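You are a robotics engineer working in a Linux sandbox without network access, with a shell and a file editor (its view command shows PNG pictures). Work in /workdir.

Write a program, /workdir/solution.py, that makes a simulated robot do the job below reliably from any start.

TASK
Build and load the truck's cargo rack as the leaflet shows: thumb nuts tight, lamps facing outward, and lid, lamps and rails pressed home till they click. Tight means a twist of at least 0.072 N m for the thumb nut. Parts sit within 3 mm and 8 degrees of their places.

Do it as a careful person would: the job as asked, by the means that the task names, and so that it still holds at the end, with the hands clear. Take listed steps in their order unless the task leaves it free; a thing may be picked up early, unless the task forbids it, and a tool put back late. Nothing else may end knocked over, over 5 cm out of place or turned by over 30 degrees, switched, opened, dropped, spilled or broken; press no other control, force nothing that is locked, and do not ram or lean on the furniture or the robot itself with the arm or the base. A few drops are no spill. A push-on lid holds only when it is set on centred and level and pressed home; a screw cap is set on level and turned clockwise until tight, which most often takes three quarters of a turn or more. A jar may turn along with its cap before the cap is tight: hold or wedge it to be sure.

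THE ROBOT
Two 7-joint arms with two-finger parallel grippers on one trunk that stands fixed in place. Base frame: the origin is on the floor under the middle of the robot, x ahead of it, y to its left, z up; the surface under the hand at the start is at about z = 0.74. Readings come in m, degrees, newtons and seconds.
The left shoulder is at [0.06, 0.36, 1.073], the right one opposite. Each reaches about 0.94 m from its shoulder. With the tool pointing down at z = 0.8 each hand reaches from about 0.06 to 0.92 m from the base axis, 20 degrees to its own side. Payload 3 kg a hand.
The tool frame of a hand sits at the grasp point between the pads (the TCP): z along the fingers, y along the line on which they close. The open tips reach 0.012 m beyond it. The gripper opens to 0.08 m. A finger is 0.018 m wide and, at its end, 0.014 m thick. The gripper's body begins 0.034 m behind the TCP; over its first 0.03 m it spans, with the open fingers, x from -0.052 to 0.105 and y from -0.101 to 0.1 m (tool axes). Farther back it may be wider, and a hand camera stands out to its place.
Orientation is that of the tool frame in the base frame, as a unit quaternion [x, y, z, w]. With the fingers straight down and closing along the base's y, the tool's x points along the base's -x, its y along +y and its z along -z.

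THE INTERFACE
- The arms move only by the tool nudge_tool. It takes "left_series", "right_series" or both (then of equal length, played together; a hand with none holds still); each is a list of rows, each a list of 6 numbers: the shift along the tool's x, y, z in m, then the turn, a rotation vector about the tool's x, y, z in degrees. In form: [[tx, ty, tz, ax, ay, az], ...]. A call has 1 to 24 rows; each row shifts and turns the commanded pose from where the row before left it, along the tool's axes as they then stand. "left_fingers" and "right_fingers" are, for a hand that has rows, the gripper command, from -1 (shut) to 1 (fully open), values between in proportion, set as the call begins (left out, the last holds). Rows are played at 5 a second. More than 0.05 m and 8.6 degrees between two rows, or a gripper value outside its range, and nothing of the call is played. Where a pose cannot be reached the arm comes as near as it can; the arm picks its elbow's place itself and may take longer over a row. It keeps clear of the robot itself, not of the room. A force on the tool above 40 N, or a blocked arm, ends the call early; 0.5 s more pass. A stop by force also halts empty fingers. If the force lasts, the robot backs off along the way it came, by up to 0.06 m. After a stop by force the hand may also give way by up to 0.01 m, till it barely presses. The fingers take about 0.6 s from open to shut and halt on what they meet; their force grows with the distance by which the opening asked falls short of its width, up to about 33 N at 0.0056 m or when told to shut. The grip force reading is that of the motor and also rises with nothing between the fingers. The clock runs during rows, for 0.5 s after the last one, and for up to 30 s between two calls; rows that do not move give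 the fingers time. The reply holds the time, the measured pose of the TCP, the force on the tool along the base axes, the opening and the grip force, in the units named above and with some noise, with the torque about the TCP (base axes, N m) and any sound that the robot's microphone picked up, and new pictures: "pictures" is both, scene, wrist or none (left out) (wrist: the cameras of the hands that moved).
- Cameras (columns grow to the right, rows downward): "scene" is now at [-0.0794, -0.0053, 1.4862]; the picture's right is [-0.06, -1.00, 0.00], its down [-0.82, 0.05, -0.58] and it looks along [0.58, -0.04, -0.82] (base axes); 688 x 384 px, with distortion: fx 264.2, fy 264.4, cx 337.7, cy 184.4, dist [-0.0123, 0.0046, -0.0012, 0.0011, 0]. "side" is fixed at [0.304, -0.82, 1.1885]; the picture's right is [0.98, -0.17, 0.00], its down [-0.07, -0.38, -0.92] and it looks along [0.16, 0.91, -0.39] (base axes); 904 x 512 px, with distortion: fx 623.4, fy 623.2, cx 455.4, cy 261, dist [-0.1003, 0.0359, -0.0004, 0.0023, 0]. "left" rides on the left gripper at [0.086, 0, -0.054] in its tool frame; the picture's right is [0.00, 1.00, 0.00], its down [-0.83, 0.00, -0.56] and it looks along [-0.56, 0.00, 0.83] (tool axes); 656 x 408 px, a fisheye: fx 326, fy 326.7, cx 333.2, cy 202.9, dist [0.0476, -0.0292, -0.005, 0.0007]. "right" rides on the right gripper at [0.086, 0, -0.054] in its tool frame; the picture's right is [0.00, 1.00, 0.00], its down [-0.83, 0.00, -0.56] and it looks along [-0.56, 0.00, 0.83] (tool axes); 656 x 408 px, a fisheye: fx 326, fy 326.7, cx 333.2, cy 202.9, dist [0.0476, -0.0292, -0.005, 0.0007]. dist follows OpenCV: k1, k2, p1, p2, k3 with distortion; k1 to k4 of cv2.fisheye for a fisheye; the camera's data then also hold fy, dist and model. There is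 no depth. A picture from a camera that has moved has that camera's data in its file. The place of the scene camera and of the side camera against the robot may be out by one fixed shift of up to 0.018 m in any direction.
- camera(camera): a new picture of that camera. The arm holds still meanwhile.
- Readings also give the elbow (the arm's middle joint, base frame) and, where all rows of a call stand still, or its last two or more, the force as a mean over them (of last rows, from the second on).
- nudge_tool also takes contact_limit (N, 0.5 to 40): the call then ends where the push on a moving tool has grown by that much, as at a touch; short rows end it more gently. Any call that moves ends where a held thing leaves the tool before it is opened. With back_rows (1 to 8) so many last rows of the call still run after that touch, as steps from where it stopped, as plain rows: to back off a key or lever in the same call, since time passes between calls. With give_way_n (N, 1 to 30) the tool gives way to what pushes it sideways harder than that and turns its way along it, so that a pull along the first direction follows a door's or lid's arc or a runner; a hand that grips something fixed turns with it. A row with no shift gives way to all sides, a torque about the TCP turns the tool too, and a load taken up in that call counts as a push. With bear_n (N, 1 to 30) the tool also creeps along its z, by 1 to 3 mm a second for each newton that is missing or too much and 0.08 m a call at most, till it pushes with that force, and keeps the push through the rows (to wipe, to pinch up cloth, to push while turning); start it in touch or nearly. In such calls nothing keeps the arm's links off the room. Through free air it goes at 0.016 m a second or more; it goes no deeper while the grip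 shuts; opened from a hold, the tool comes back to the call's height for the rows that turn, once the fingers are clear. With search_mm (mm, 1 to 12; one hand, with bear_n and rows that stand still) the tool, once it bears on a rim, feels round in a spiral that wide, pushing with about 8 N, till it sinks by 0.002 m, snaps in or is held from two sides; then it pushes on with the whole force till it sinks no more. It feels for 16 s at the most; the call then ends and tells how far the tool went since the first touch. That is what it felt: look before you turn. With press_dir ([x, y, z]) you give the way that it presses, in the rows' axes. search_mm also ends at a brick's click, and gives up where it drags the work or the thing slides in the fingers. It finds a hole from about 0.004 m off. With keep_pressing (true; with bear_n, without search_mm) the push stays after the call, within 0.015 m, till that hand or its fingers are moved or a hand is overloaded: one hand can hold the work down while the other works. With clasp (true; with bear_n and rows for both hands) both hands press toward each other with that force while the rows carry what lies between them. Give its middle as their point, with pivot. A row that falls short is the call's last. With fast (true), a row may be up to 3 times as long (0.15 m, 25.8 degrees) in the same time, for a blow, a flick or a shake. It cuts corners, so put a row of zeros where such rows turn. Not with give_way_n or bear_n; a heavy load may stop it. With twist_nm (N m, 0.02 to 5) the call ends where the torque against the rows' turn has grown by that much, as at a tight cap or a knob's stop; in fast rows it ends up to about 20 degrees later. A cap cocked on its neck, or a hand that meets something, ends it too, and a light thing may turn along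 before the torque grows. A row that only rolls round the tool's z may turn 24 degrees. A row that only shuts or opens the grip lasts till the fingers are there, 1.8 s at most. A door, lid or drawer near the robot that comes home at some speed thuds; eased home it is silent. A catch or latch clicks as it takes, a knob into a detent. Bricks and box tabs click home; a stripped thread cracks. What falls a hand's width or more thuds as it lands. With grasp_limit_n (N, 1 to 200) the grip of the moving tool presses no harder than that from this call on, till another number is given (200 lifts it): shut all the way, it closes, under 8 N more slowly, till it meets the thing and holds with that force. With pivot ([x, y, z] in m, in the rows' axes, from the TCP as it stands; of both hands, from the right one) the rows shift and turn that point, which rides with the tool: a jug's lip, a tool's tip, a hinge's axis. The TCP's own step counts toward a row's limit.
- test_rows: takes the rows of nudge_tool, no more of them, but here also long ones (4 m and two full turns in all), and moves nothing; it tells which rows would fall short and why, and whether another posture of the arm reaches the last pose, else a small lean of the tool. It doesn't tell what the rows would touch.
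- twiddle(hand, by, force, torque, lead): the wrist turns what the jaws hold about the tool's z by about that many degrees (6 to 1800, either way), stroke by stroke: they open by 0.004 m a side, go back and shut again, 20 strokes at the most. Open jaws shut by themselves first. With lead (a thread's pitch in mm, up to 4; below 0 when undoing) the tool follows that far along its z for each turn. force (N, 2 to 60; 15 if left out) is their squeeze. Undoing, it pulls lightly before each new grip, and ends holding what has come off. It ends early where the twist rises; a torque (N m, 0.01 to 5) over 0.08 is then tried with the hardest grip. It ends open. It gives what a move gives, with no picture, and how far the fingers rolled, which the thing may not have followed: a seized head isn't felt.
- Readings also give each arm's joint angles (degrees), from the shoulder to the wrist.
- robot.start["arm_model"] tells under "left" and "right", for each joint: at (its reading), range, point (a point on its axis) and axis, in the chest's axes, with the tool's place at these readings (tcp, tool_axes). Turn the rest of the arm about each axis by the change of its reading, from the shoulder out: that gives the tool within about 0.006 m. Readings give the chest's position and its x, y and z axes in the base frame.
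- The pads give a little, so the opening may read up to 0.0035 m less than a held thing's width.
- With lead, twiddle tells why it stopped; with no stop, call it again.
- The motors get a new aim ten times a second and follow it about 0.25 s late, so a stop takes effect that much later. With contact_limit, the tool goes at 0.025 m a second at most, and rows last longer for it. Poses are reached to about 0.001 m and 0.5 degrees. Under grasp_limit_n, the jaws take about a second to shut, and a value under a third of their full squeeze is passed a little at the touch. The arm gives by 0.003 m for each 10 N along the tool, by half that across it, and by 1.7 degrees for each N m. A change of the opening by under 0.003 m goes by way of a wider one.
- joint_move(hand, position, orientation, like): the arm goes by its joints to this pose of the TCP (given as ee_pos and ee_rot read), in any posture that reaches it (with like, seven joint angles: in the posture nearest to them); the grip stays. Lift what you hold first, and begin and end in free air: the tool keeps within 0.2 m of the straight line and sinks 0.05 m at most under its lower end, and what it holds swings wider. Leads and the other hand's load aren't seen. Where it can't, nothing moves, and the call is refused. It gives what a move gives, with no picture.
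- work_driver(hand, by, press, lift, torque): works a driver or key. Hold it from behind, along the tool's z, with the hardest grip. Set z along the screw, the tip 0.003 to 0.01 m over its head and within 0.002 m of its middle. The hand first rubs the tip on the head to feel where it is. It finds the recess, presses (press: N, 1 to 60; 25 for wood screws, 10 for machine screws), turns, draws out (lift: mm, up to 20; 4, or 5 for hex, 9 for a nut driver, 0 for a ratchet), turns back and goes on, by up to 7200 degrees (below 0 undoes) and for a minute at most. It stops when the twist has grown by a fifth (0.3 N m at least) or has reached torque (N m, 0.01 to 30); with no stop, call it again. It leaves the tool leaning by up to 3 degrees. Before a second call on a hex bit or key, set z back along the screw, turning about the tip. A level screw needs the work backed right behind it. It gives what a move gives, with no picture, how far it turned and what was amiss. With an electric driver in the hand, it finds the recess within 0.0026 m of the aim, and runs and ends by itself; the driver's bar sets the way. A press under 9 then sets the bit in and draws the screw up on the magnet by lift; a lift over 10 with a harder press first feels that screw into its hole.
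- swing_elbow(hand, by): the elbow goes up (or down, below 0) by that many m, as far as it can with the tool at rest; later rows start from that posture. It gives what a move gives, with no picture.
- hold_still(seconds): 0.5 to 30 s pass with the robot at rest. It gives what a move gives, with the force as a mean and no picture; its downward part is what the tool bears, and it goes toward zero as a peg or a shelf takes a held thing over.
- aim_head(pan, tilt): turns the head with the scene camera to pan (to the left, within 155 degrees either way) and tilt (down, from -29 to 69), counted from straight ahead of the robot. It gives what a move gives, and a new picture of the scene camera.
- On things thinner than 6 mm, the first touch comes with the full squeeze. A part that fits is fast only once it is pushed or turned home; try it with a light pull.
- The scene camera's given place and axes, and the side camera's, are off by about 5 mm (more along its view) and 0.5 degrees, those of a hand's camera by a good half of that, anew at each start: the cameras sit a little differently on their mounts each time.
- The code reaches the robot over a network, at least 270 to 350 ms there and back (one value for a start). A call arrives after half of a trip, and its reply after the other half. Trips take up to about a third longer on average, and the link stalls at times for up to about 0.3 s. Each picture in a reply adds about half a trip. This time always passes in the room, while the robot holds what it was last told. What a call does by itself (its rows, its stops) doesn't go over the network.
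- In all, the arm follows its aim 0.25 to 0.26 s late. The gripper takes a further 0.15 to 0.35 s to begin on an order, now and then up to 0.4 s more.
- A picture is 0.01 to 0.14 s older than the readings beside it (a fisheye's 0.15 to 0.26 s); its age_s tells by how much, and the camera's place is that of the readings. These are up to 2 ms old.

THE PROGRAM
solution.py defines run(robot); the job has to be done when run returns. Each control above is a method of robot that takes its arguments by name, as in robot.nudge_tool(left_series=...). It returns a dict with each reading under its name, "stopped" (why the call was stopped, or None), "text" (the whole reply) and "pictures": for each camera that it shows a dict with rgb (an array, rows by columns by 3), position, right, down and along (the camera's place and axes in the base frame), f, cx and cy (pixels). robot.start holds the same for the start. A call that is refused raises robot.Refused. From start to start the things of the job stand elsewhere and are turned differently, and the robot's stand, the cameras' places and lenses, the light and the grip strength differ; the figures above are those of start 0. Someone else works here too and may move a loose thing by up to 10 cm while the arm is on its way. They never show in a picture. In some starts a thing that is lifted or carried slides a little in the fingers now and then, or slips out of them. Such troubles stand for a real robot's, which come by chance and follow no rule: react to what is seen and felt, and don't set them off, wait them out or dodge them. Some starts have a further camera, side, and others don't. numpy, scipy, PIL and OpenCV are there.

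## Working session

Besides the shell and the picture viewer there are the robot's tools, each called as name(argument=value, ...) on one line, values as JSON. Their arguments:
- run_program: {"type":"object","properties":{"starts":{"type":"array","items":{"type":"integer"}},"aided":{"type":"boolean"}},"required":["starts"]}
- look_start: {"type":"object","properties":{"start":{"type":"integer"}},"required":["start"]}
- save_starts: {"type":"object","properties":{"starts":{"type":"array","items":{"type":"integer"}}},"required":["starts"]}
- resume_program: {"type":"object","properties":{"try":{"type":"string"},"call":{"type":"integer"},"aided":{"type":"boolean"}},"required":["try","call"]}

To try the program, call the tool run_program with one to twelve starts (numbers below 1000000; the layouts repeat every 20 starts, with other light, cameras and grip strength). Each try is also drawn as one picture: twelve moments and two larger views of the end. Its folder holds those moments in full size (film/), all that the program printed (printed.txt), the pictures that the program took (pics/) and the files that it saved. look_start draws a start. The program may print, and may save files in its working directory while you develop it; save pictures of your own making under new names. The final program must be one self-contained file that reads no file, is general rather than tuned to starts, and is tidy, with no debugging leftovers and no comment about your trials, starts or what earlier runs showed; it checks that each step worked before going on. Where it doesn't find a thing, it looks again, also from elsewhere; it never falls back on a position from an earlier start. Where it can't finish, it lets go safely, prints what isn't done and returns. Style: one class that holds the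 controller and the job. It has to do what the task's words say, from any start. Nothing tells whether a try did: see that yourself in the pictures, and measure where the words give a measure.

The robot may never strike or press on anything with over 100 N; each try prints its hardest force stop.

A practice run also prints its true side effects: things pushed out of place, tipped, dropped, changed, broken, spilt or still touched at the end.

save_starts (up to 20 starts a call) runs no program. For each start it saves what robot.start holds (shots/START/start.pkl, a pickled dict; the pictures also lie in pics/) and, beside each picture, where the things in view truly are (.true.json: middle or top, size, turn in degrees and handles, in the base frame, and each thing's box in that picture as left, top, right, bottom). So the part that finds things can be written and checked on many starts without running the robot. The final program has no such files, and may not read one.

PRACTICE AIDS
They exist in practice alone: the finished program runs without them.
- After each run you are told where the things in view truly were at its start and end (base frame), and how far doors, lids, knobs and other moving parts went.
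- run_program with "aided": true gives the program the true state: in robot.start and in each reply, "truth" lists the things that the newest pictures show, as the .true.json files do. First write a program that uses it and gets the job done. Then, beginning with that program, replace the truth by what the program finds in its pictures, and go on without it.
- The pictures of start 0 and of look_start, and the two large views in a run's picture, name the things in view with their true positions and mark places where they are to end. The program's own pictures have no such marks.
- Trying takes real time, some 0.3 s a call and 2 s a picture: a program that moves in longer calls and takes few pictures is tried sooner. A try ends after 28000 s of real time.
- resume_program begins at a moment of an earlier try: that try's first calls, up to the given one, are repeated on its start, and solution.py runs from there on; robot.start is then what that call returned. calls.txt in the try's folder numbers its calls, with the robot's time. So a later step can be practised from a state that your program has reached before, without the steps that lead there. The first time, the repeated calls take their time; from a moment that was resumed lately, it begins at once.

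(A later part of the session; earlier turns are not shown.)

```bash
cd /workdir/dev; cat p5.py | sed -n 1,480p
```

```text
# ---------------------------------------------------------------- the job

TRAVEL = 0.125          # height of the TCP over the table on the way
GIVE = 0.37 * MM        # how far the arm yields to each newton
THREAD = 4.3 * MM       # how far a nut goes down its stud
LEAD = 0.8 * MM / 360   # for each degree
FIRM_TWIST = 0.14
FOLDED, STRETCHED = 0.232, 0.712    # how near to its shoulder a wrist can be, and how far
TRIES = 6


class Setback(Exception):
    """A step hasn't gone as it should."""


class RackBuilder:
    def __init__(self, robot):
        self.robot = robot
        self.reading = dict(robot.start)
        self.hands = [Bag(name=name, side=side, shoulder=np.array([0.06, 0.36 * side, 1.073]),
                          parking=[0.46, 0.45 * side, 1.3], parked=False, pressed=False,
                          camera=Bag(pose=MOUNT), wood=np.array([130, 110, 85], np.float32))
                      for name, side in (('left', 1), ('right', -1))]
        for hand in self.hands:
            hand.aim = self.tool(hand)
        self.table = 0.74
        self.deck = None
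        self.scene = []
        self.cells = TABLE + [0, 0, self.table]
        self.boards = np.zeros((0, 3))
        self.bare = self.area = np.zeros(TABLE.shape[:2], bool)
        self.shunned = []
        self.lost_at = np.array([0.5, 0, 0.74])
        self.clicks = 0
        self.done = set()
        self.flaws = []
        self.inspected = False

    # ------------------------------------------------------------ moving

    def tool(self, hand):
        pose = frame(self.reading[hand.name + '_ee_pos'])
        pose[:3, :3] = Rotation.from_quat(self.reading[hand.name + '_ee_rot']).as_matrix()
        return pose

    def width(self, hand):
        return self.reading[hand.name + '_gripper_width']

    def support(self, hand):
        return self.reading[hand.name + '_ft_force'][2]

    def order(self, control, **arguments):
        try:
            return getattr(self.robot, control)(**arguments)
        except self.robot.Refused as refusal:
            raise Setback('a move was refused: %s' % refusal)

    def shun(self, hand, pose):
        """Remembers a pose of a hand, so that the next plan differs."""
        self.shunned.append((hand, self.aloft(pose)))

    def mishap(self, hand, pose, what):
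        self.shun(hand, pose)
        return Setback(what)

    def play(self, series, **options):
        """Plays the rows of one or both hands, and keeps track of the poses that they are told and of clicks."""
        reply = self.order('nudge_tool', **{hand.name + '_series': rows for hand, rows in series}, **options)
        self.reading.update(reply)
        heard = str(reply.get('heard', ''))
        self.clicks += heard.count('snap') - heard.count('pop')
        for hand, rows in series:
            hand.parked = False
            for row in rows:
                hand.aim = hand.aim @ twist(row * ROW_UNITS)
            miss = untwist(inv(hand.aim) @ self.tool(hand))
            hand.astray = norm(miss[:3]) > 0.008 or norm(miss[3:]) > 4 * DEG
            if reply['stopped']:
                hand.aim = self.tool(hand)
            elif 'bear_n' in options:
                hand.aim = raised(self.tool(hand), -GIVE * max(self.support(hand), 0))
            elif np.any(rows):
                hand.aim = hand.aim @ twist(miss * (1 if hand.astray or hand.pressed else 0.25))
            hand.pressed = 'bear_n' in options or hand.pressed and not np.any(rows)
        return reply

    def nudge(self, hand, rows, opening=None, **options):
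        if opening is not None:
            options[hand.name + '_fingers'] = float(np.clip(opening / 0.04 - 1, -1, 1))
        return self.play([(hand, rows)], **options)

    def move(self, hand, *goals, opening=None, look=False):
        """Goes through the goals in straight lines; with look, returns a view from the last one."""
        calls = [[]]
        for start, goal in zip([hand.aim, *goals], goals):
            rows = eased(hand, start, goal)
            if len(calls[-1]) + len(rows) > 22:
                calls.append([])
            calls[-1] += rows
        for rows in calls:
            last = look and rows is calls[-1]
            long = (norm(np.reshape(rows, (-1, 2, 3)), axis=2) > [0.048, 8.4]).any()
            reply = self.nudge(hand, rows + STILL * 2 * last, opening, fast=bool(long),
                               pictures='wrist' if last else 'none')
            if reply['stopped'] and self.width(hand) < 2 * MM:
                raise Setback(reply['stopped'])
            if reply['stopped'] or hand.astray:
                raise self.mishap(hand, goals[-1], reply['stopped'] or 'the hand fell short of its goal')
        return view_of(reply, hand) if look else None

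    def feel(self, hand, goal, limit):
        """Goes slowly to the goal; tells whether the hand met that force on the way."""
        count = int(np.clip(norm(goal[:3, 3] - hand.aim[:3, 3]) / 0.0025, 1, 23)) + 1
        rows = rows_of(between(hand, hand.aim, goal, np.linspace(0, 1, count + 1)))
        stopped = self.nudge(hand, rows, contact_limit=limit)['stopped']
        if hand.astray and not stopped:
            raise self.mishap(hand, goal, 'the hand fell short of its goal')
        return bool(stopped)

    def push(self, hand, force, way=0):
        """Sinks by about so much till it bears with that force, giving way to the sides."""
        for _ in range(3):
            reply = self.nudge(hand, STILL * min(10 + int(way / 0.003), 24), bear_n=force, give_way_n=1,
                               press_dir=(-hand.aim[2, :3]).tolist())
            if reply['stopped'] or self.support(hand) > 0.45 * force:
                return

    def relax(self, hand):
        """Takes the strain of a push out of the arm."""
        self.nudge(hand, STILL * 6, bear_n=1.5, give_way_n=1, press_dir=(-hand.aim[2, :3]).tolist())

    def aloft(self, tool):
        return raised(tool, max(0, self.table + TRAVEL - tool[2, 3]))

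    def route(self, hand, start, goal):
        """Poses that lead up from a start, clear of the leaflets and of the own shoulder, and down to a goal."""
        def room(stops):
            return min(min(clearance(pose, boxes, self.boards), stretch(hand, pose) - FOLDED)
                       for a, b in zip(stops, stops[1:]) for pose in between(hand, a, b, np.linspace(0.1, 0.9, 9)))

        loads = [apply(t.pose, t.model.corners) for t in self.scene if t.hand is hand]
        boxes = np.array([*hand_boxes(0, 0.08), *[(load.min(0), load.max(0)) for load in loads]])
        up, over = self.aloft(start), self.aloft(goal)
        ways = [[up, over]]
        ways += [[up, frame((x, 0, 0)) @ between(hand, up, over, [0.5])[0], over] for x in (0.06, 0.12)]
        ways += [[up, frame((x, 0, 0)) @ up, frame((x, 0, 0)) @ over, over] for x in (-0.06, -0.12)]
        stops = [start, *max(ways, key=room), goal]
        return [b for a, b in zip(stops, stops[1:]) if not np.allclose(a, b, atol=2e-3)] or [goal]

    def travel(self, hand, goal, **options):
        self.make_way(hand)
        return self.move(hand, *self.route(hand, hand.aim, goal), **options)

    def swivel(self, hand):
        """How far the elbow has wandered to the side of the way from the shoulder to the wrist."""
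        sideways = unit(np.cross([0, 0, 1], wrist(self.tool(hand)) - hand.shoulder))
        return abs(sideways @ (self.reading[hand.name + '_elbow'] - hand.shoulder))

    def make_way(self, hand):
        """Takes the other hand away, and brings this one's elbow back up if it has wandered."""
        self.park(self.hands[hand is self.hands[0]])
        if hand.aim[2, 3] > self.table + TRAVEL - 0.01:
            if 0.1 < self.swivel(hand) < 0.26:
                note('elbow', self.swivel(hand))
                self.reading.update(self.order('swing_elbow', hand=hand.name, by=0.3))
                hand.aim = self.tool(hand)
            if self.swivel(hand) > 0.13:
                self.unwind(hand)

    def unwind(self, hand):
        """Lifts a hand and takes it to its parking place by its joints, which gives the arm its usual posture."""
        note('unwind', self.swivel(hand))
        self.nudge(hand, eased(hand, hand.aim, raised(hand.aim, max(0, self.table + 2 * TRAVEL - hand.aim[2, 3]))))
        self.reading.update(self.order('joint_move', hand=hand.name, position=hand.parking, orientation=[0, 1, 0, 0],
                                       like=[-13, -25, 0, 110, 0, 95, -13]))
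        hand.aim = self.tool(hand)

    def park(self, hand):
        """Takes a hand high up, where the other can pass under it."""
        if not hand.parked:
            try:
                self.move(hand, *self.route(hand, hand.aim, frame(hand.parking) @ DOWN))
            except Setback:
                self.unwind(hand)
            hand.parked = True

    # ------------------------------------------------------------ planning

    def loose(self):
        return [thing for thing in self.scene if thing.kind.holds and thing.step is None]

    def obstacles(self, but=None):
        return np.concatenate([self.boards] + [surface(t) for t in self.scene if t is not but and not t.hand])

    def effort(self, hand, tool, boxes, points):
        """What speaks against a pose of a hand; infinite where it won't do."""
        room, lean = tool_yaw(hand, tool)[1], 180 - tilt(tool)
        near, far = sorted(stretch(hand, pose) for pose in (tool, self.aloft(tool)))
        if room < 12 + lean / 2 or near < FOLDED or far > STRETCHED or lowest(tool, boxes) < self.table:
            return np.inf
        strain = 100 * max(0, FOLDED + 0.05 - near, far - STRETCHED + 0.05) + ((164 - room) / 120) ** 2
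        failed = sum(np.exp(-norm(untwist(inv(pose) @ self.aloft(tool)) / spread(15, 20)) ** 2)
                     for other, pose in self.shunned if other is hand)
        gap = min(clearance(raised(tool, z), boxes, points) for z in ((0, 0.012, 0.024) if lean > 10 else (0,)))
        if not gap and not clearance(raised(tool, 0.025), boxes, points):
            return np.inf
        return (crowding(gap) + strain + CLASH / 2 * failed
                + hand.parked * 0.25 + np.interp(-tool[1, 3] * hand.side, (0, 0.18, 0.38), (0, 1, 13)))

    def pickups(self, part, options):
        """The ways in which a hand can pick a part up in one of these grips, easiest first."""
        points, ways = self.obstacles(but=part), []
        for grip, hand in product(options, self.hands):
            effort = self.effort(hand, part.pose @ grip.onset, hand_boxes(grip.width, grip.opening), points)
            if effort < np.inf:
                ways.append(Bag(part=part, hand=hand, grip=grip, helper=None, effort=grip.cost + effort))
        return sorted(ways, key=lambda way: way.effort)

    def relays(self, part, pickups):
        """The ways in which one hand picks a fallen part up and the other takes it over by its top."""
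        ways = []
        upright = new_thing(part.kind, frame((0, 0, self.table)))
        for grip, hand in product(grips(upright, self.table, [0]), self.hands):
            best = Bag(effort=CLASH)
            for helper in pickups if np.allclose(grip.onset, grip.pose) else []:
                effort, relative = helper.effort + grip.cost, inv(helper.grip.pose) @ grip.pose
                if effort >= best.effort:
                    break
                offer = None if helper.hand is hand or tilt(relative) < 60 else meeting(helper.hand, relative)
                gap = 0 if offer is None else hands_apart(relative, helper.grip, grip)
                if gap > 2.5 * MM:
                    effort += 2 * crowding(gap) + sum(self.effort(*pose, PALM, self.boards) for pose in
                                                      ((helper.hand, offer), (hand, offer @ relative)))
                    if effort < best.effort:
                        best = Bag(part=part, hand=hand, grip=grip, helper=helper, offer=offer, effort=effort)
            if best.effort < CLASH:
                ways.append(best)
        return ways

    def plan(self, part, ways, goals):
        """The best of the ways to take a part, with the best of the goals, which come with a cost of their own."""
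        points = self.obstacles(but=part)
        poses, costs = np.reshape([pose for pose, _ in goals], (-1, 4, 4)), np.array([cost for _, cost in goals])
        best = Bag(part=part, cost=np.inf, effort=np.inf)
        for way in sorted(ways, key=lambda way: way.effort):
            tools, boxes = poses @ way.grip.pose, hand_boxes(way.grip.width, way.grip.width + 4 * MM)
            totals = way.effort + costs + np.arccos(np.clip(-tools[:, 2, 2], -1, 1)) ** 2 * 10
            for k in np.flatnonzero((totals < best.cost) & (lowest(tools, boxes) > self.table)):
                effort = self.effort(way.hand, tools[k], boxes, points) if totals[k] < best.cost else np.inf
                if totals[k] + effort < best.cost:
                    best = Bag(**{**vars(way), 'effort': way.effort + effort}, goal=poses[k], cost=totals[k] + effort)
        return best

    def plan_mounting(self, part, place):
        """The best way to bring a part straight to a place on the deck. Of fallen parts, only those that click
        go straight there; the others are stood up and looked at first."""
        fallen, ways = tilt(part.pose) > 25, []
        if part.steady and (part.kind.click or not fallen):
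            ways = self.pickups(part, grips(part, self.table, range(-30, 61 if fallen else 31, 15)))
            ways += self.relays(part, self.pickups(part, pinches(part, self.table))) if fallen else []
        return self.plan(part, ways, [(self.deck.pose @ place @ frame(yaw=turn), 0)
                                      for turn in range(0, 360, part.kind.period or 30)])

    def room_for(self, part):
        """How much bare table there is round each cell, but for a part."""
        free = np.pad(self.bare[1:-1, 1:-1], 1)
        free[cells_of(self.obstacles(but=part))] = False
        return np.minimum(ndimage.distance_transform_edt(free) * CELL, 0.1)

    def open_spots(self, part, rests):
        """Goals on the table for a part, with costs that prefer it upright and with room all round."""
        room = self.room_for(part)
        appeal = room + self.area - norm(TABLE[..., :2] - [0.48, 0], axis=-1) ** 2 / 3
        spots = zip(*np.nonzero(self.area & (appeal == ndimage.maximum_filter(appeal, 25))))
        spots = sorted(spots, key=lambda spot: appeal[spot])[-6:]
        goals = []
        for rest, spot, yaw in product(rests, spots, range(0, 360, 45)):
            goal = frame(TABLE[spot] + [0, 0, self.table], yaw) @ rest
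            gap = room[cells_of(apply(goal, part.model.corners))].min()
            goals += [(raised(goal, fall * MM), tilt(rest) / 2 + 2 * fall - 150 * gap + 15)
                      for fall in (0, 4, 8) if gap > 0.012]
        return goals

    def plan_aside(self, part):
        """The best way to bring a part to an open spot on the table, as far toward upright as the hands can."""
        rests = part.kind.rests[0 not in part.kind.levels:] + [resting(part.model, part.pose)] * (not part.steady)
        ways = self.pickups(part, pinches(part, self.table))
        if part.steady and tilt(part.pose) > 25 and 0 in part.kind.levels:
            ways += self.relays(part, ways)
        return self.plan(part, ways, self.open_spots(part, rests))

    def plan_drag(self, part):
        """The best way to draw a part out into the open with the fingertips."""
        points, own, boxes = self.obstacles(but=part), surface(part), hand_boxes(0, 0)
        free = np.isfinite(self.cells[..., 2])
        free[cells_of(points[points[:, 2] > own[:, 2].min() + 2.5 * MM])] = False
        room = np.minimum(ndimage.distance_transform_edt(ndimage.binary_opening(free, iterations=2)) * CELL, 0.03)
        shifts = []
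        for yaw, length in product(range(0, 360, 20), (0.02, 0.04, 0.07)):
            shift = frame(yaw=yaw)[:3, 0] * length
            gaps = np.array([room[cells_of(own + s * shift)] for s in np.linspace(0, 1, 11)])
            blocked, gain = (gaps == 0).mean(1), gaps[-1].mean() - gaps[0].mean()
            if blocked.max() < blocked[0] + 0.03 and gain > 2 * MM:
                shifts.append((50 * length - gain / MM, shift))
        best = Bag(part=part, cost=np.inf, effort=np.inf)
        for (tool, cost), hand in product(touches(part), self.hands):
            effort = self.effort(hand, tool, boxes, points)
            for loss, shift in shifts if effort < CLASH else []:
                if cost + effort + loss < best.cost:
                    worst = max(self.effort(hand, frame(s * shift) @ tool, boxes, points) for s in (0, 0.3, 0.6, 1))
                    if cost + worst + loss < best.cost:
                        best = Bag(part=part, hand=hand, tool=tool, shift=shift, effort=worst, cost=cost + worst + loss)
        return best

    def rehearse(self, way):
        """Asks the robot whether the hands can get to the part, to each other and on to the goal."""
        first = way.helper or way
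        self.make_way(first.hand)
        legs = [(first.hand, way.part.pose @ first.grip.onset)]
        if way.helper:
            legs += [(first.hand, way.offer), (way.hand, way.offer @ inv(first.grip.pose) @ way.grip.pose)]
        stops = {hand.name: [hand.aim] for hand in self.hands}
        for hand, tool in legs + [(way.hand, way.goal @ way.grip.pose)]:
            own = stops[hand.name]
            own += self.route(hand, own[-1], tool)
            rows = [row for a, b in zip(own, own[1:]) for row in rows_of(between(hand, a, b, (0, 0.5, 1)))]
            if 'fall short' in self.order('test_rows', **{hand.name + '_series': rows})['text']:
                self.shun(hand, tool)
                return False
        return True

    def easiest(self, point, tool, but=None):
        """The hand and the pose in which it can best put its shut fingers like that tool, at any heading of a point."""
        boxes, points = hand_boxes(0, 0), self.obstacles(but)
        return min(((hand, frame(point, yaw) @ tool) for hand in self.hands for yaw in range(0, 360, 45)),
                   key=lambda way: self.effort(*way, boxes, points))

    def sweep(self, point, opening):
        """The hand that can turn best over a point, and the longest run of headings that are free to it."""
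        boxes, points = hand_boxes(opening, opening), self.obstacles()
        points = points[norm(points[:, :2] - point[:2], axis=1) > 12 * MM]
        options = []
        for hand in self.hands:
            yaws = easy_yaw(hand, point) + np.arange(-132, 133, 12)
            costs = np.array([self.effort(hand, frame(point, yaw) @ DOWN, boxes, points) for yaw in yaws])
            runs, count = ndimage.label(costs < 12)
            options += [(costs[runs == k].min() - (runs == k).sum() / 2, hand, yaws[runs == k])
                        for k in range(1, count + 1)]
        return min(options, key=lambda option: option[0], default=(0, None, []))[1:]

    # ------------------------------------------------------------ looking

    def survey(self):
        """Pictures of the whole table from both hands, taken from above the leaflets."""
        views = []
        for x, y in ((0.52, 0.115), (0.68, 0.115), (0.36, 0.115), (0.36, -0.115), (0.52, -0.115), (0.68, -0.115)):
            lean = DOWN @ frame(pitch=15 if x < 0.6 else 10)
            ways = [(hand, hand.aim, frame((x, y + 0.215 * hand.side, 1.04)) @ lean) for hand in self.hands]
            count = max(len(eased(*way)) for way in ways) + 2
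            reply = self.play([(way[0], eased(*way, count) + STILL * 2) for way in ways], fast=True, pictures='wrist',
                              left_fingers=1, right_fingers=1)
            views += [view_of(reply, hand) for hand in self.hands]
        return views

    def look_round(self, point):
        """Close pictures of a place from three sides, taken from as near to it as a hand has room to turn."""
        point = np.array([max(point[0], 0.24), point[1]])
        for back in (0, 0.04, 0.08, 0.12):
            spot = np.r_[point + back * unit(MEETING[:2] - point), self.table + TRAVEL]
            hand, yaws = self.sweep(spot, 0.08)
            if len(yaws) > 6:
                break
        return [self.travel(hand, frame(spot, yaw) @ DOWN, opening=0.08, look=True)
                for yaw in (np.linspace(yaws[0], yaws[-1], 7)[[1, 3, 5]] if hand else [])]

    def standing(self, sort, tries, views, scene):
        """Things of a kind that stand upright as they are laid out, best first."""
        return discover(sort, tries, views, scene, self.cells + [0, 0, sort.levels[0]], sort.rests[0],
                        spread((5, 5, 1), (0, 0, 15)))

    def find_deck(self, views):
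        """The lines on the deck repeat, so fits from all round compete unless the first is very good."""
        for deck in self.standing(PLATFORM, 4, views, [])[:1]:
            for size in (1, 0.6):
                starts = [deck.pose @ frame((x * size * MM, y * size * MM, 0), yaw * size + half) for x, y, yaw, half
                          in product((-8, 0, 8), (-9, 0, 9), (-4, 0, 4), (0, 180)) if not (half and x)]
                if deck.score < 0.6:
                    deck.score = settle(deck, starts, best_views(views, deck, 4), [], spread((5, 5, 1), (0, 0, 5)), 8)
            if deck.score > 0.3:
                return deck
        raise Setback('the deck is not in sight')

    def calibrate(self, views):
        """Finds how each camera sits on its hand, from the pads and the deck, and the table's height."""
        pairs = []
        for hand in self.hands:
            own = [view for view in views if view.hand is hand]
            mean = Bag(**{**vars(own[0]), 'image': np.mean([view.image for view in own], 0)})
            pairs.append((mean, mean.fingers[0]))
            results = []
            for shift in np.mgrid[-3:4:6, -5:6:5, -6:7:6].reshape(3, -1).T:
                hand.camera.pose = MOUNT @ frame(shift * MM)
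                share = fit(pairs[-1:], [(hand.camera, spread(4, 0))], [], (12, 8, 5, 3, 2))
                results.append((share, hand.camera.pose))
            hand.camera.pose = max(results, key=lambda result: result[0])[1]
        self.deck = self.find_deck(views)
        fit(pairs * 3 + [(view, self.deck) for view in views],
            [(self.deck, spread((10, 10, 3), (0, 0, 5)))] + [(hand.camera, spread(4, 0.4)) for hand in self.hands],
            [], (8, 6, 4, 3, 2, 2))
        self.table = self.deck.pose[2, 3]
        self.scene = [self.deck]

    def take_stock(self):
        """Finds the deck, the leaflets and the parts as they are laid out."""
        views = self.survey()
        self.calibrate(views)
        self.scene += [t for t in self.standing(FIXTURES['tray'], 2, views, self.scene)[:1] if t.score > 0.3]
        self.cells, self.bare, self.boards = table_top(views, self.table)
        for sort in KINDS.values():
            count = sum(step[0] is sort for step in STEPS)
            for part in [t for t in self.standing(sort, count + 5, views, self.scene) if t.score > 0.32][:count]:
                level = min(self.table + sort.levels, key=lambda z: abs(z - part.pose[2, 3]))
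                part.pose = raised(part.pose, level - part.pose[2, 3])
                note('found', sort.name, part.score, part.pose[:3, 3], heading(part.pose))
                self.scene.append(part)
        self.find_holders(views)
        self.area = among(self.scene)
        self.find_missing(views)

    def find_holders(self, views):
        """The holders of the ladders and the rails lie under these; that of the lamps shows by itself."""
        for name in ('sand ladder', 'rail'):
            pair = [part.pose for part in self.loose() if part.kind.name == name]
            if len(pair) == 2 and norm((pair[0] - pair[1])[:3, 3]) < 0.07:
                pose = frame((*sum(pair)[:2, 3] / 2, self.table), heading(pair[0]))
                self.scene.append(new_thing(FIXTURES[name + ' holder'], pose))
        self.scene += [t for t in self.standing(FIXTURES['lamp holder'], 3, views, self.scene)[:1] if t.score > 0.35]

    def take_stock_again(self):
        """Looks over the table anew, and searches for each loose part that isn't where it was."""
        views = self.survey()
        try:
            self.follow_deck(best_views(views, self.deck, 4))
        except Setback:
            pose = self.find_deck(views).pose
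            pose = pose @ frame(yaw=180 * (pose[:3, 0] @ self.deck.pose[:3, 0] < 0))
            self.deck.pose = raised(pose, self.table - pose[2, 3])
            self.follow_deck(best_views(views, self.deck, 4))
        self.bare = table_top(views, self.table)[1]
        for part in self.loose():
            score = settle(part, [part.pose], best_views(views, part, 4), self.scene, spread((2, 2, 0), (0, 0, 5)), 5)
            note('known', part.kind.name, score)
            if score < 0.3 or part.doubtful:
                self.forget(part)
        self.find_missing(views)

    def find_missing(self, views):
        for sort in KINDS.values():
            for _ in range(sum(step[0] is sort for step in STEPS) - sum(t.kind is sort for t in self.scene)):
                self.search(sort, views)

    def forget(self, part):
        self.scene = [t for t in self.scene if t is not part]
        self.done.discard(part.step)

    def vacant(self, sort):
        """The first step for that kind that has no part yet."""
        return min(k for k, step in enumerate(STEPS) if step[0] is sort and all(t.step != k for t in self.scene))

    def ground(self):
        """The cells of the table, lifted onto the broad things that stand there."""
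        points, rise = self.obstacles()[len(self.boards):], np.zeros(TABLE.shape[:2])
        np.maximum.at(rise, cells_of(points), points[:, 2] - self.table)
        return self.cells + ndimage.grey_erosion(ndimage.grey_closing(rise, 2), 5)[..., None] * [0, 0, 1]

    def guesses(self, sort, views, tries):
        """Where and how a missing part may rest, on the table, on the deck or in its place; best first."""
        ground, limits = self.ground(), spread(5, (8, 8, 12 * bool(sort.period)))
```

```bash
cd /workdir/dev; cat p5.py | sed -n 480,935p
```

```text
        ground, limits = self.ground(), spread(5, (8, 8, 12 * bool(sort.period)))
        found = [part for rest in sort.rests for part in discover(sort, tries, views, self.scene, ground, rest, limits)]
        goal = self.deck.pose @ STEPS[self.vacant(sort)][1]
        part = new_thing(sort, goal)
        part.score = settle(part, [goal, raised(goal, 5 * MM)], best_views(views, part, 4), self.scene,
                            spread((1, 1, 3), 2), 6)
        return best_first(credible(found, ground) + [part])

    def examine(self, sort, point):
        """Works out from close by whether a missing part is about there, and how it lies; best first."""
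        views, ground = self.look_round(point), self.ground()
        found = [part for part in self.guesses(sort, views, 3) if norm(middle_of(part)[:2] - point[:2]) < 0.08]
        if views and not (found and found[0].score > 0.5):
            found = best_first(found + credible([tumbled(sort, point, views, self.scene, ground)], ground))
        note('examine', sort.name, point, *[np.r_[t.score, middle_of(t) * 1000, t.pose[2, :3]] for t in found[:3]])
        return [part for part in found if part.score > 0.24]

    def enter(self, part):
        """Takes a part that has been examined into the scene: as mounted if it has come to sit in its place."""
        step = self.vacant(part.kind)
        part.examined = True
        self.scene.append(part)
        if is_at(part, self.deck.pose @ STEPS[step][1]):
            self.mount(part, step, STEPS[step][1])
        else:
            part.steady = bed(part, self.table)

    def find_again(self, part):
        """Examines a part where a hand has just left it."""
        self.forget(part)
        self.lost_at = middle_of(part)
        found = self.examine(part.kind, self.lost_at)
        if not found:
            raise Setback('the %s is not where the hand left it' % part.kind.name)
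        self.enter(found[0])

    def search(self, sort, views):
        """Examines the places where a missing part seems to be, where a hand last lost a part, and the deck."""
        points = [middle_of(guess) for guess in self.guesses(sort, views, 4) if guess.score > 0.2]
        points = points[:1] + [self.lost_at, self.deck.pose[:3, 3]] + points[1:4]
        found = []
        for k, point in enumerate(points):
            if all(part.score < 0.36 for part in found) and all(norm((point - p)[:2]) > 0.04 for p in points[:k]):
                found += self.examine(sort, point)
        if found:
            self.enter(best_first(found)[0])

    def follow_deck(self, views):
        """The deck stands loose: measures where it is now, and moves what is on it along."""
        before, load = self.deck.pose, [t for t in self.scene if t.step is not None]
        rack = new_thing(PLATFORM, before)
        rack.model = join(DECK, *[placed(part.model, part.place) for part in load])

        def fitted(start, slack, reaches):
            rack.pose = start
            return fit([(view, rack) for view in views], [(rack, slack * spread((2, 2, 0.1), (0.02, 0.02, 1)))],
                       [t for t in self.scene[1:] if t.step is None], reaches), rack.pose

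        results = [fitted(before, 1, reaches) for reaches in ((3, 3, 2, 2), (8, 5, 3, 2, 2))]
        if views and max(share for share, _ in results) < 0.42:
            pivot = views[0].tool[:3, 3] if len(views) == 1 else before[:3, 3]
            results += [fitted(frame(pivot + shift, yaw) @ frame(-pivot) @ before, 3, (14, 10, 6, 3, 2))
                        for shift in np.array([(0, 0, 0), (7, 0, 0), (-7, 0, 0), (0, 7, 0), (0, -7, 0)]) * MM
                        for yaw in range(-16, 17, 4)]
        share, pose = max(results, key=lambda result: result[0])
        note('deck', share, untwist(inv(before) @ pose) / spread(1, 1))
        if share < 0.33:
            raise Setback('the deck is not where it was')
        self.deck.pose = pose
        for part in load:
            part.pose = pose @ part.place

    def sight(self, part, view):
        """Measures where a loose part lies from close by."""
        before, turn = part.pose, bool(part.kind.period)
        limits = spread((3, 3, 0), (0, 0, 8 * turn)) if tilt(before) < 1 else spread(0.7, 0.5)
        score = settle(part, [before], [view], self.scene, limits, 8)
        if score < 0.45 and not part.examined:
            starts = [before @ frame((x * MM, y * MM, 0), yaw * turn)
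                      for x, y, yaw in np.mgrid[-5:6:5, -5:6:5, -12:13:12].reshape(3, -1).T]
            score = settle(part, [part.pose] + starts, [view], self.scene, limits, 8)
        note('look', score, untwist(inv(before) @ part.pose) / spread(1, 1))
        if score < (0.13 if part.examined else 0.33):
            raise Setback('the %s is not where it was' % part.kind.name)

    def sight_held(self, part, view, wide):
        """Measures how a part sits between the pads: as it was gripped, slid down or, with wide, slid any way."""
        before, turn = part.gripped, bool(part.kind.period)
        score = settle(part, [before], [view], self.scene, spread((0.5, 0.5, 0.3), (0.4, 0.4, 0.6 * turn)), 4)
        firm, down, limits = part.pose, -view.tool[2, :3], spread((0.6, 0.6, 2), (1, 1, turn))
        slid = settle(part, [frame(down * z * MM) @ before for z in (2, 4, 6, 8, 10)], [view], self.scene, limits, 5)
        if wide:
            starts = [frame((x * MM, 0, 0), pitch=pitch) @ pose
                      for pose, x, pitch in product((before, part.pose), (-8, -4, 0, 4, 8), (-6, 0, 6))]
            slid = settle(part, starts, [view], self.scene, limits, 5)
        moved = middle_of(part) - apply(before, part.model.middle)
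        note('held', score, untwist(firm @ inv(before)) / spread(1, 1), slid, moved / MM)
        if slid < score + 0.07 or (moved @ down < 2 * MM and not wide):
            part.pose = firm

    def agreement(self, part, views):
        """How well the pictures show a mounted part in its place."""
        pose = part.pose
        score = settle(part, [pose], views, self.scene, spread((0.5, 0.5, 2), (0.2, 0.2, 2)), 6)
        note('check', score, untwist(inv(pose) @ part.pose) / spread(1, 1), part.kind.name)
        part.pose = pose
        return score

    def verify(self, part, views):
        """Makes sure that a part sits in its place, from more sides where the first pictures leave doubt."""
        if self.agreement(part, views) < 0.25:
            views = self.look_round(middle_of(part))
            self.follow_deck(views)
            if self.agreement(part, views) < 0.15:
                self.forget(part)
                raise Setback('the %s is not in its place' % part.kind.name)

    # ------------------------------------------------------------ handling

    def shut_on(self, way, tool):
        """Feels its way to a pose round a part and shuts the fingers. Returns the part's pose in them."""
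        part, hand, grip = way.part, way.hand, way.grip
        if self.feel(hand, tool, 3) and norm((self.tool(hand) - tool)[:3, 3]) > 3 * MM:
            raise self.mishap(hand, tool, 'the hand met something short of the %s' % part.kind.name)
        self.nudge(hand, STILL * 2, 0)
        slip = inv(self.tool(hand)) @ tool
        note('grip', (self.width(hand) - grip.width) / MM, untwist(slip) / spread(1, 1))
        if abs(self.width(hand) + 0.7 * MM - grip.width) > (2.5 * MM if part.steady else 0.6 * grip.width):
            raise self.mishap(hand, tool, 'the fingers did not get the %s' % part.kind.name)
        return frame(slip[:3, 3] * [1, 0, 1]) @ inv(grip.pose)

    def carry(self, part, hand, pose, home):
        """Enters a part as held. Its home is where it is put back if something goes wrong."""
        part.hand, part.width, part.pose, part.gripped, part.home = hand, self.width(hand), pose, pose, home

    def pick(self, way):
        part, hand, grip = way.part, way.hand, way.grip
        part.doubtful = True
        tool = part.pose @ grip.onset
        self.sight(part, self.travel(hand, self.aloft(tool), opening=grip.opening, look=True))
        tool = part.pose @ grip.onset
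        view = self.move(hand, raised(tool, max(self.table + 0.075 - tool[2, 3], 0.03)), look=True)
        if self.agreement(part, [view]) < (0.1 if part.examined else 0.2) * part.steady:
            raise Setback('the %s has moved' % part.kind.name)
        pose = self.shut_on(way, tool)
        if over_deck(self.deck, middle_of(part)) and self.feel(hand, raised(tool, 0.015), 2.5):
            raise self.mishap(hand, tool, 'the %s is caught on the deck' % part.kind.name)
        self.carry(part, hand, pose, tool @ inv(grip.pose))

    def back_off(self, hand):
        """Opens the fingers a little and draws them back along their length."""
        self.nudge(hand, STILL * 2, max(self.width(hand), hand.grip.opening))
        self.move(hand, hand.aim @ frame((0, 0, -0.07)))

    def hand_over(self, way):
        part, giver, taker = way.part, way.helper.hand, way.hand
        giver.grip, taker.grip = way.helper.grip, way.grip
        self.sight_held(part, self.move(giver, self.aloft(giver.aim), look=True), wide=False)
        self.travel(giver, way.offer)
        tool = self.tool(giver) @ part.pose @ way.grip.pose
        self.move(taker, *(tool @ frame((0, 0, -back)) for back in (0.12, 0.035)), opening=way.grip.opening)
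        try:
            pose = self.shut_on(way, tool)
        except Setback:
            self.back_off(taker)
            raise
        self.carry(part, taker, pose, frame((*apply(part.home, part.model.middle)[:2], self.table), heading(part.home)))
        self.back_off(giver)

    def take(self, way):
        note('PART', way.part.kind.name, way.hand.name, way.cost, way.part.pose[:3, 3], np.r_[tilt(way.part.pose), 180 - tilt(way.part.pose @ (way.helper or way).grip.pose), 180 - tilt(way.goal @ way.grip.pose)])
        note('way', 'relay' if way.helper else 'alone', 'steady' if way.part.steady else 'unsteady', 'to', way.goal[:3, 3], tilt(way.goal), 'w', (way.helper or way).grip.width / MM, (way.helper or way).grip.pose[:3, 3] / MM) if way.part.examined or not over_deck(self.deck, way.goal[:3, 3]) else 0
        self.pick(way.helper or way)
        if way.helper:
            self.hand_over(way)

    def let_go(self, part, pose, by):
        hand, part.hand, part.pose = part.hand, None, pose
        self.nudge(hand, STILL * 2, self.width(hand) + by)

    def set_down(self, part, goal):
        hand, tool = part.hand, goal @ inv(part.pose)
        self.travel(hand, raised(tool, 0.025))
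        self.feel(hand, raised(tool, -0.003), 2.5)
        self.let_go(part, goal, 10 * MM)
        self.move(hand, self.aloft(hand.aim))

    def put_back(self, part):
        """Sets a held part down where it came from, or on an open spot if the hand can't do that."""
        way = Bag(part=part, hand=part.hand, grip=Bag(pose=inv(part.pose), width=part.width), effort=0)
        goals = [(part.home, -CLASH / 3)] + self.open_spots(part, [resting(part.model, part.home)])
        self.set_down(part, getattr(self.plan(part, [way], goals), 'goal', part.home))

    def set_aside(self, way):
        self.take(way)
        self.set_down(way.part, way.goal)
        self.find_again(way.part)

    def drag(self, way):
        """Bears lightly on a part with the shut fingers and draws it over the table."""
        part, hand = way.part, way.hand
        note('DRAG', part.kind.name, hand.name, way.effort, way.shift / MM, way.tool[:3, 3], 180 - tilt(way.tool))
        part.doubtful = True
        self.travel(hand, raised(way.tool, 0.015), opening=0)
        self.feel(hand, raised(way.tool, -0.004), 2)
        poses = between(hand, hand.aim, frame(way.shift) @ hand.aim, np.linspace(0, 1, 19))
        self.nudge(hand, STILL * 4 + rows_of(poses), bear_n=3, press_dir=(-hand.aim[2, :3]).tolist())
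        self.move(hand, self.aloft(hand.aim))
        self.shun(hand, way.tool)
        part.pose = frame(way.shift) @ part.pose
        self.find_again(part)

    def mount(self, part, step, place):
        part.pose, part.step, part.place, part.doubtful = self.deck.pose @ place, step, place, False

    def insert(self, part, place):
        """Brings a held part down into its place on the deck, and presses it in if it is to click."""
        hand, sort, clicks = part.hand, part.kind, self.clicks
        entry = sort.entry - 5 * MM * np.isclose(place[2, 3], 27 * MM)

        def seat(x=0, y=0):
            return self.deck.pose @ frame((x * MM, y * MM, 0)) @ place @ inv(part.pose)

        def height():
            note('at', untwist(inv(seat()) @ self.tool(hand)) / spread(1, 1), self.clicks - clicks)
            if abs(self.width(hand) - part.width) > 3 * MM:
                raise Setback('the %s has left the fingers' % sort.name)
            return self.tool(hand)[2, 3] - seat()[2, 3]

        view = self.travel(hand, raised(seat(), entry + 0.014), look=True)
        for attempt, shift in enumerate([(0, 0)] * 4 + [(1.5, 0), (-1.5, 0), (0, 1.5), (0, -1.5)]):
            self.follow_deck([view])
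            self.sight_held(part, view, wide=attempt in (2, 3))
            self.move(hand, raised(seat(*shift), entry + 0.004))
            self.push(hand, 6, entry)
            for force in (16, 26):
                stuck = self.clicks <= clicks if sort.click else 5.5 * MM < height() < entry - 3 * MM
                if stuck:
                    self.push(hand, force)
            self.relax(hand)
            if height() < entry - 3 * MM or self.clicks > clicks:
                return
            view = self.move(hand, raised(seat(), entry + 0.014), look=True)
        raise self.mishap(hand, seat(), 'the %s does not go into its place' % sort.name)

    def options(self, direct, may_drag):
        """Ways to deal with a part, the plainest first: mount it as it lies, set it aside, drag it clear or take a
        neighbour away. Dragging comes first where the fingers have failed twice."""
        part, middle = direct.part, middle_of(direct.part)
        failed = sum(norm((pose[:3, 3] - middle)[:2]) < 0.03 for _, pose in self.shunned) > 1
        if may_drag and failed:
            yield self.plan_drag(part)
        yield direct
        yield self.plan_aside(part)
        if may_drag and not failed:
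            yield self.plan_drag(part)
        for other in sorted(self.loose(), key=lambda t: norm(middle_of(t) - middle))[1:4]:
            if norm(middle_of(other) - middle) < 0.11:
                yield self.plan_aside(other)

    def choose(self, sort, place):
        """The way to bring a part of a kind to a place, once it has been made fit to be taken. One that has strayed
        or stands close to the places goes first."""
        def haste(way):
            places = [(self.deck.pose @ at)[:3, 3] for other, at in STEPS if other is sort]
            gap = norm(places - way.part.pose[:3, 3], axis=1).min()
            return min(way.cost, 2 * CLASH) + 200 * min(0.08, gap) - 3 * CLASH * way.part.examined

        for attempt in range(10):
            parts = [t for t in self.loose() if t.kind is sort]
            if not parts:
                raise Setback('no %s is in sight' % sort.name)
            direct, ways = min((self.plan_mounting(part, place) for part in parts), key=haste), []
            for way in self.options(direct, direct.part.examined and attempt < 4):
                ways.append(way)
                if way.effort <= CLASH:
                    break
            else:
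                way = min((way for way in ways if way.part is direct.part), key=lambda way: way.effort)
            if way.cost == np.inf:
                break
            if hasattr(way, 'shift'):
                self.drag(way)
            elif self.rehearse(way):
                if way is direct:
                    return way
                self.set_aside(way)
        raise Setback('no hand can take the %s as it lies' % sort.name)

    def fetch(self, step):
        """Brings a part of the right kind to the place of a step."""
        way = self.choose(*STEPS[step])
        part, place = way.part, inv(self.deck.pose) @ way.goal
        self.take(way)
        self.insert(part, place)
        self.let_go(part, way.goal, 4.7 * MM)
        self.mount(part, step, place)
        view = self.move(way.hand, self.aloft(way.hand.aim), look=True)
        self.follow_deck([view])
        self.verify(part, [view])

    def screw(self, nut):
        """Turns a nut down its stud stroke by stroke, till it resists a measured twist in two grips."""
        width = nut.kind.holds[0].width
        seat = apply(nut.pose, [0, 0, 17.5 * MM])
        hand, yaws = self.sweep(seat, width + 7 * MM)
        if len(yaws) < 4:
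            raise Setback('no hand has room to turn the nut')
        note('sweep', hand.name, yaws[0], yaws[-1])

        def grip_pose(yaw):
            return frame(seat + [0, 0, max(THREAD - nut.rolled * LEAD, 0)], yaw) @ DOWN

        firm = 0
        self.travel(hand, raised(grip_pose(yaws[-1]), 0.025), opening=width + 7 * MM)
        self.feel(hand, grip_pose(yaws[-1]), 4)
        while firm < 2:
            self.nudge(hand, STILL * 2, 0)
            if abs(self.width(hand) - width) > 3 * MM or nut.rolled > 3600:
                raise Setback('the nut does not tighten')
            step = 3 if firm else 20 if (nut.rolled + np.ptp(yaws)) * LEAD < THREAD else 7
            turn = min(np.ptp(yaws), 24 * step)
            stopped = self.nudge(hand, roll(turn, step), twist_nm=0.1, bear_n=8)['stopped']
            tight = stopped and all(self.nudge(hand, roll(24, 2), twist_nm=FIRM_TWIST)['stopped'] for _ in range(2))
            yaw = tool_yaw(hand, hand.aim)[0]
            nut.rolled, firm = nut.rolled + yaws[-1] - yaw, firm + 1 if tight else 0
            self.nudge(hand, STILL * 2, width + 7 * MM)
            if firm < 2:
                self.nudge(hand, rows_of([hand.aim, grip_pose(yaw)]) + roll(yaw - yaws[-1], 23))
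        note('screwed', nut.rolled)
        self.follow_deck([self.move(hand, self.aloft(hand.aim), look=True)])

    def turn(self, part, by):
        """Turns a round part clockwise in its socket."""
        hold = part.kind.holds[0]
        seat, opening = apply(part.pose, hold.pose[:3, 3] + [0, 0, 4 * MM]), hold.width + 10 * MM
        hand, yaws = self.sweep(seat, opening)
        if len(yaws) < 4:
            raise Setback('no hand has room to turn the %s' % part.kind.name)
        by = np.clip(by, -np.ptp(yaws), np.ptp(yaws))
        tool = frame(seat, yaws.mean() + by / 2) @ DOWN
        self.travel(hand, raised(tool, 0.035), opening=opening)
        if self.feel(hand, tool, 3):
            raise self.mishap(hand, tool, 'the hand met something short of the %s' % part.kind.name)
        self.nudge(hand, STILL * 2, 0)
        self.nudge(hand, roll(by, 8))
        self.nudge(hand, STILL * 2, opening)
        self.move(hand, self.aloft(hand.aim))

    def aim_lever(self, part):
        """The extinguisher can roll in the fingers: looks at it from above, and turns it till its lever is in line."""
        for _ in range(TRIES):
            view = self.travel(*self.easiest(part.pose[:3, 3], OVERHEAD), look=True)
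            self.follow_deck([view])
            askew = lever_turn(part, view, self.scene)
            if abs(askew) < 4:
                return
            self.turn(part, askew)
        self.flaws.append('the lever of the extinguisher may still be askew')

    def press(self, part):
        """Presses on top of a mounted part with the shut fingers."""
        top = apply(part.pose, [0, 0, part.model.corners[:, 2].max() + 12 * MM])
        hand, tool = self.easiest(top, DOWN, but=part)
        note('press', part.kind.name)
        self.travel(hand, raised(tool, 0.012), opening=0)
        self.push(hand, 25, 0.012)
        self.relax(hand)
        self.follow_deck([self.move(hand, self.aloft(hand.aim), look=True)])

    def press_home(self):
        """Each part that clicks has to have been heard to; presses them, newest first, while a click is missing."""
        parts = sorted((t for t in self.scene if t.step is not None and t.kind.click), key=lambda t: -t.step)
        for part in parts[:1] + parts:
            if self.clicks < len(parts):
                self.press(part)
        if self.clicks < len(parts):
            self.flaws.append('the %s has been pressed hard, but was not heard to click' % parts[0].kind.name)
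        self.clicks = len(parts)

    def withdraw(self):
        """Sets down what a hand still holds, lets go, and lifts the hands clear."""
        for hand in self.hands:
            for part in [t for t in self.scene if t.hand is hand]:
                self.lost_at = hand.aim[:3, 3]
                if self.width(hand) > 2 * MM:
                    self.put_back(part)
                self.forget(part)
            if not hand.parked:
                self.nudge(hand, STILL * 2, self.width(hand) + 6 * MM)
                self.park(hand)

    # ------------------------------------------------------------ the leaflet

    def carry_out(self, step):
        if all(t.step != step for t in self.scene):
            self.fetch(step)
        for part in self.scene:
            if part.step == step and part.kind.name == 'thumb nut':
                self.screw(part)
            if part.step == step and part.kind.name == 'extinguisher':
                self.aim_lever(part)
        self.press_home()
        self.done.add(step)

    def inspect(self):
        """Looks the finished rack over, but for the parts that others cover and hold."""
        views = self.look_round(self.deck.pose[:3, 3])
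        self.follow_deck(views)
        for part in [t for t in self.scene if t.step is not None and t.kind.name not in ('sand ladder', 'cool box')]:
            self.verify(part, views)
        self.inspected = True

    def left_to_do(self):
        return [step for step in range(len(STEPS)) if step not in self.done]

    def advance(self):
        if self.left_to_do():
            self.carry_out(self.left_to_do()[0])
        else:
            self.inspect()

    def persist(self, action):
        """Does something; after a setback, takes the hands back, looks at the table anew and tries again."""
        for attempt in range(TRIES):
            try:
                if attempt:
                    self.withdraw()
                    if self.deck:
                        self.take_stock_again()
                action()
                return True
            except (Setback, ValueError, IndexError) as setback:
                print('Setback: %s.' % setback)
                note('SETBACK', setback, '' if isinstance(setback, Setback) else traceback.format_exc())
        return False

    def build(self):
        going = self.persist(self.take_stock)
        for _ in range(len(STEPS) + TRIES):
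            going = going and self.persist(self.advance) and not self.inspected
        self.persist(self.withdraw)
        if self.flaws:
            print('In doubt: %s.' % '; '.join(self.flaws))
        if self.left_to_do():
            print('Not done: %s.' % ', '.join(STEPS[step][0].name for step in self.left_to_do()))
        else:
            print('The rack is built and loaded%s.' % ('' if self.inspected else ', but has not passed the last look'))


def run(robot):
    RackBuilder(robot).build()
```

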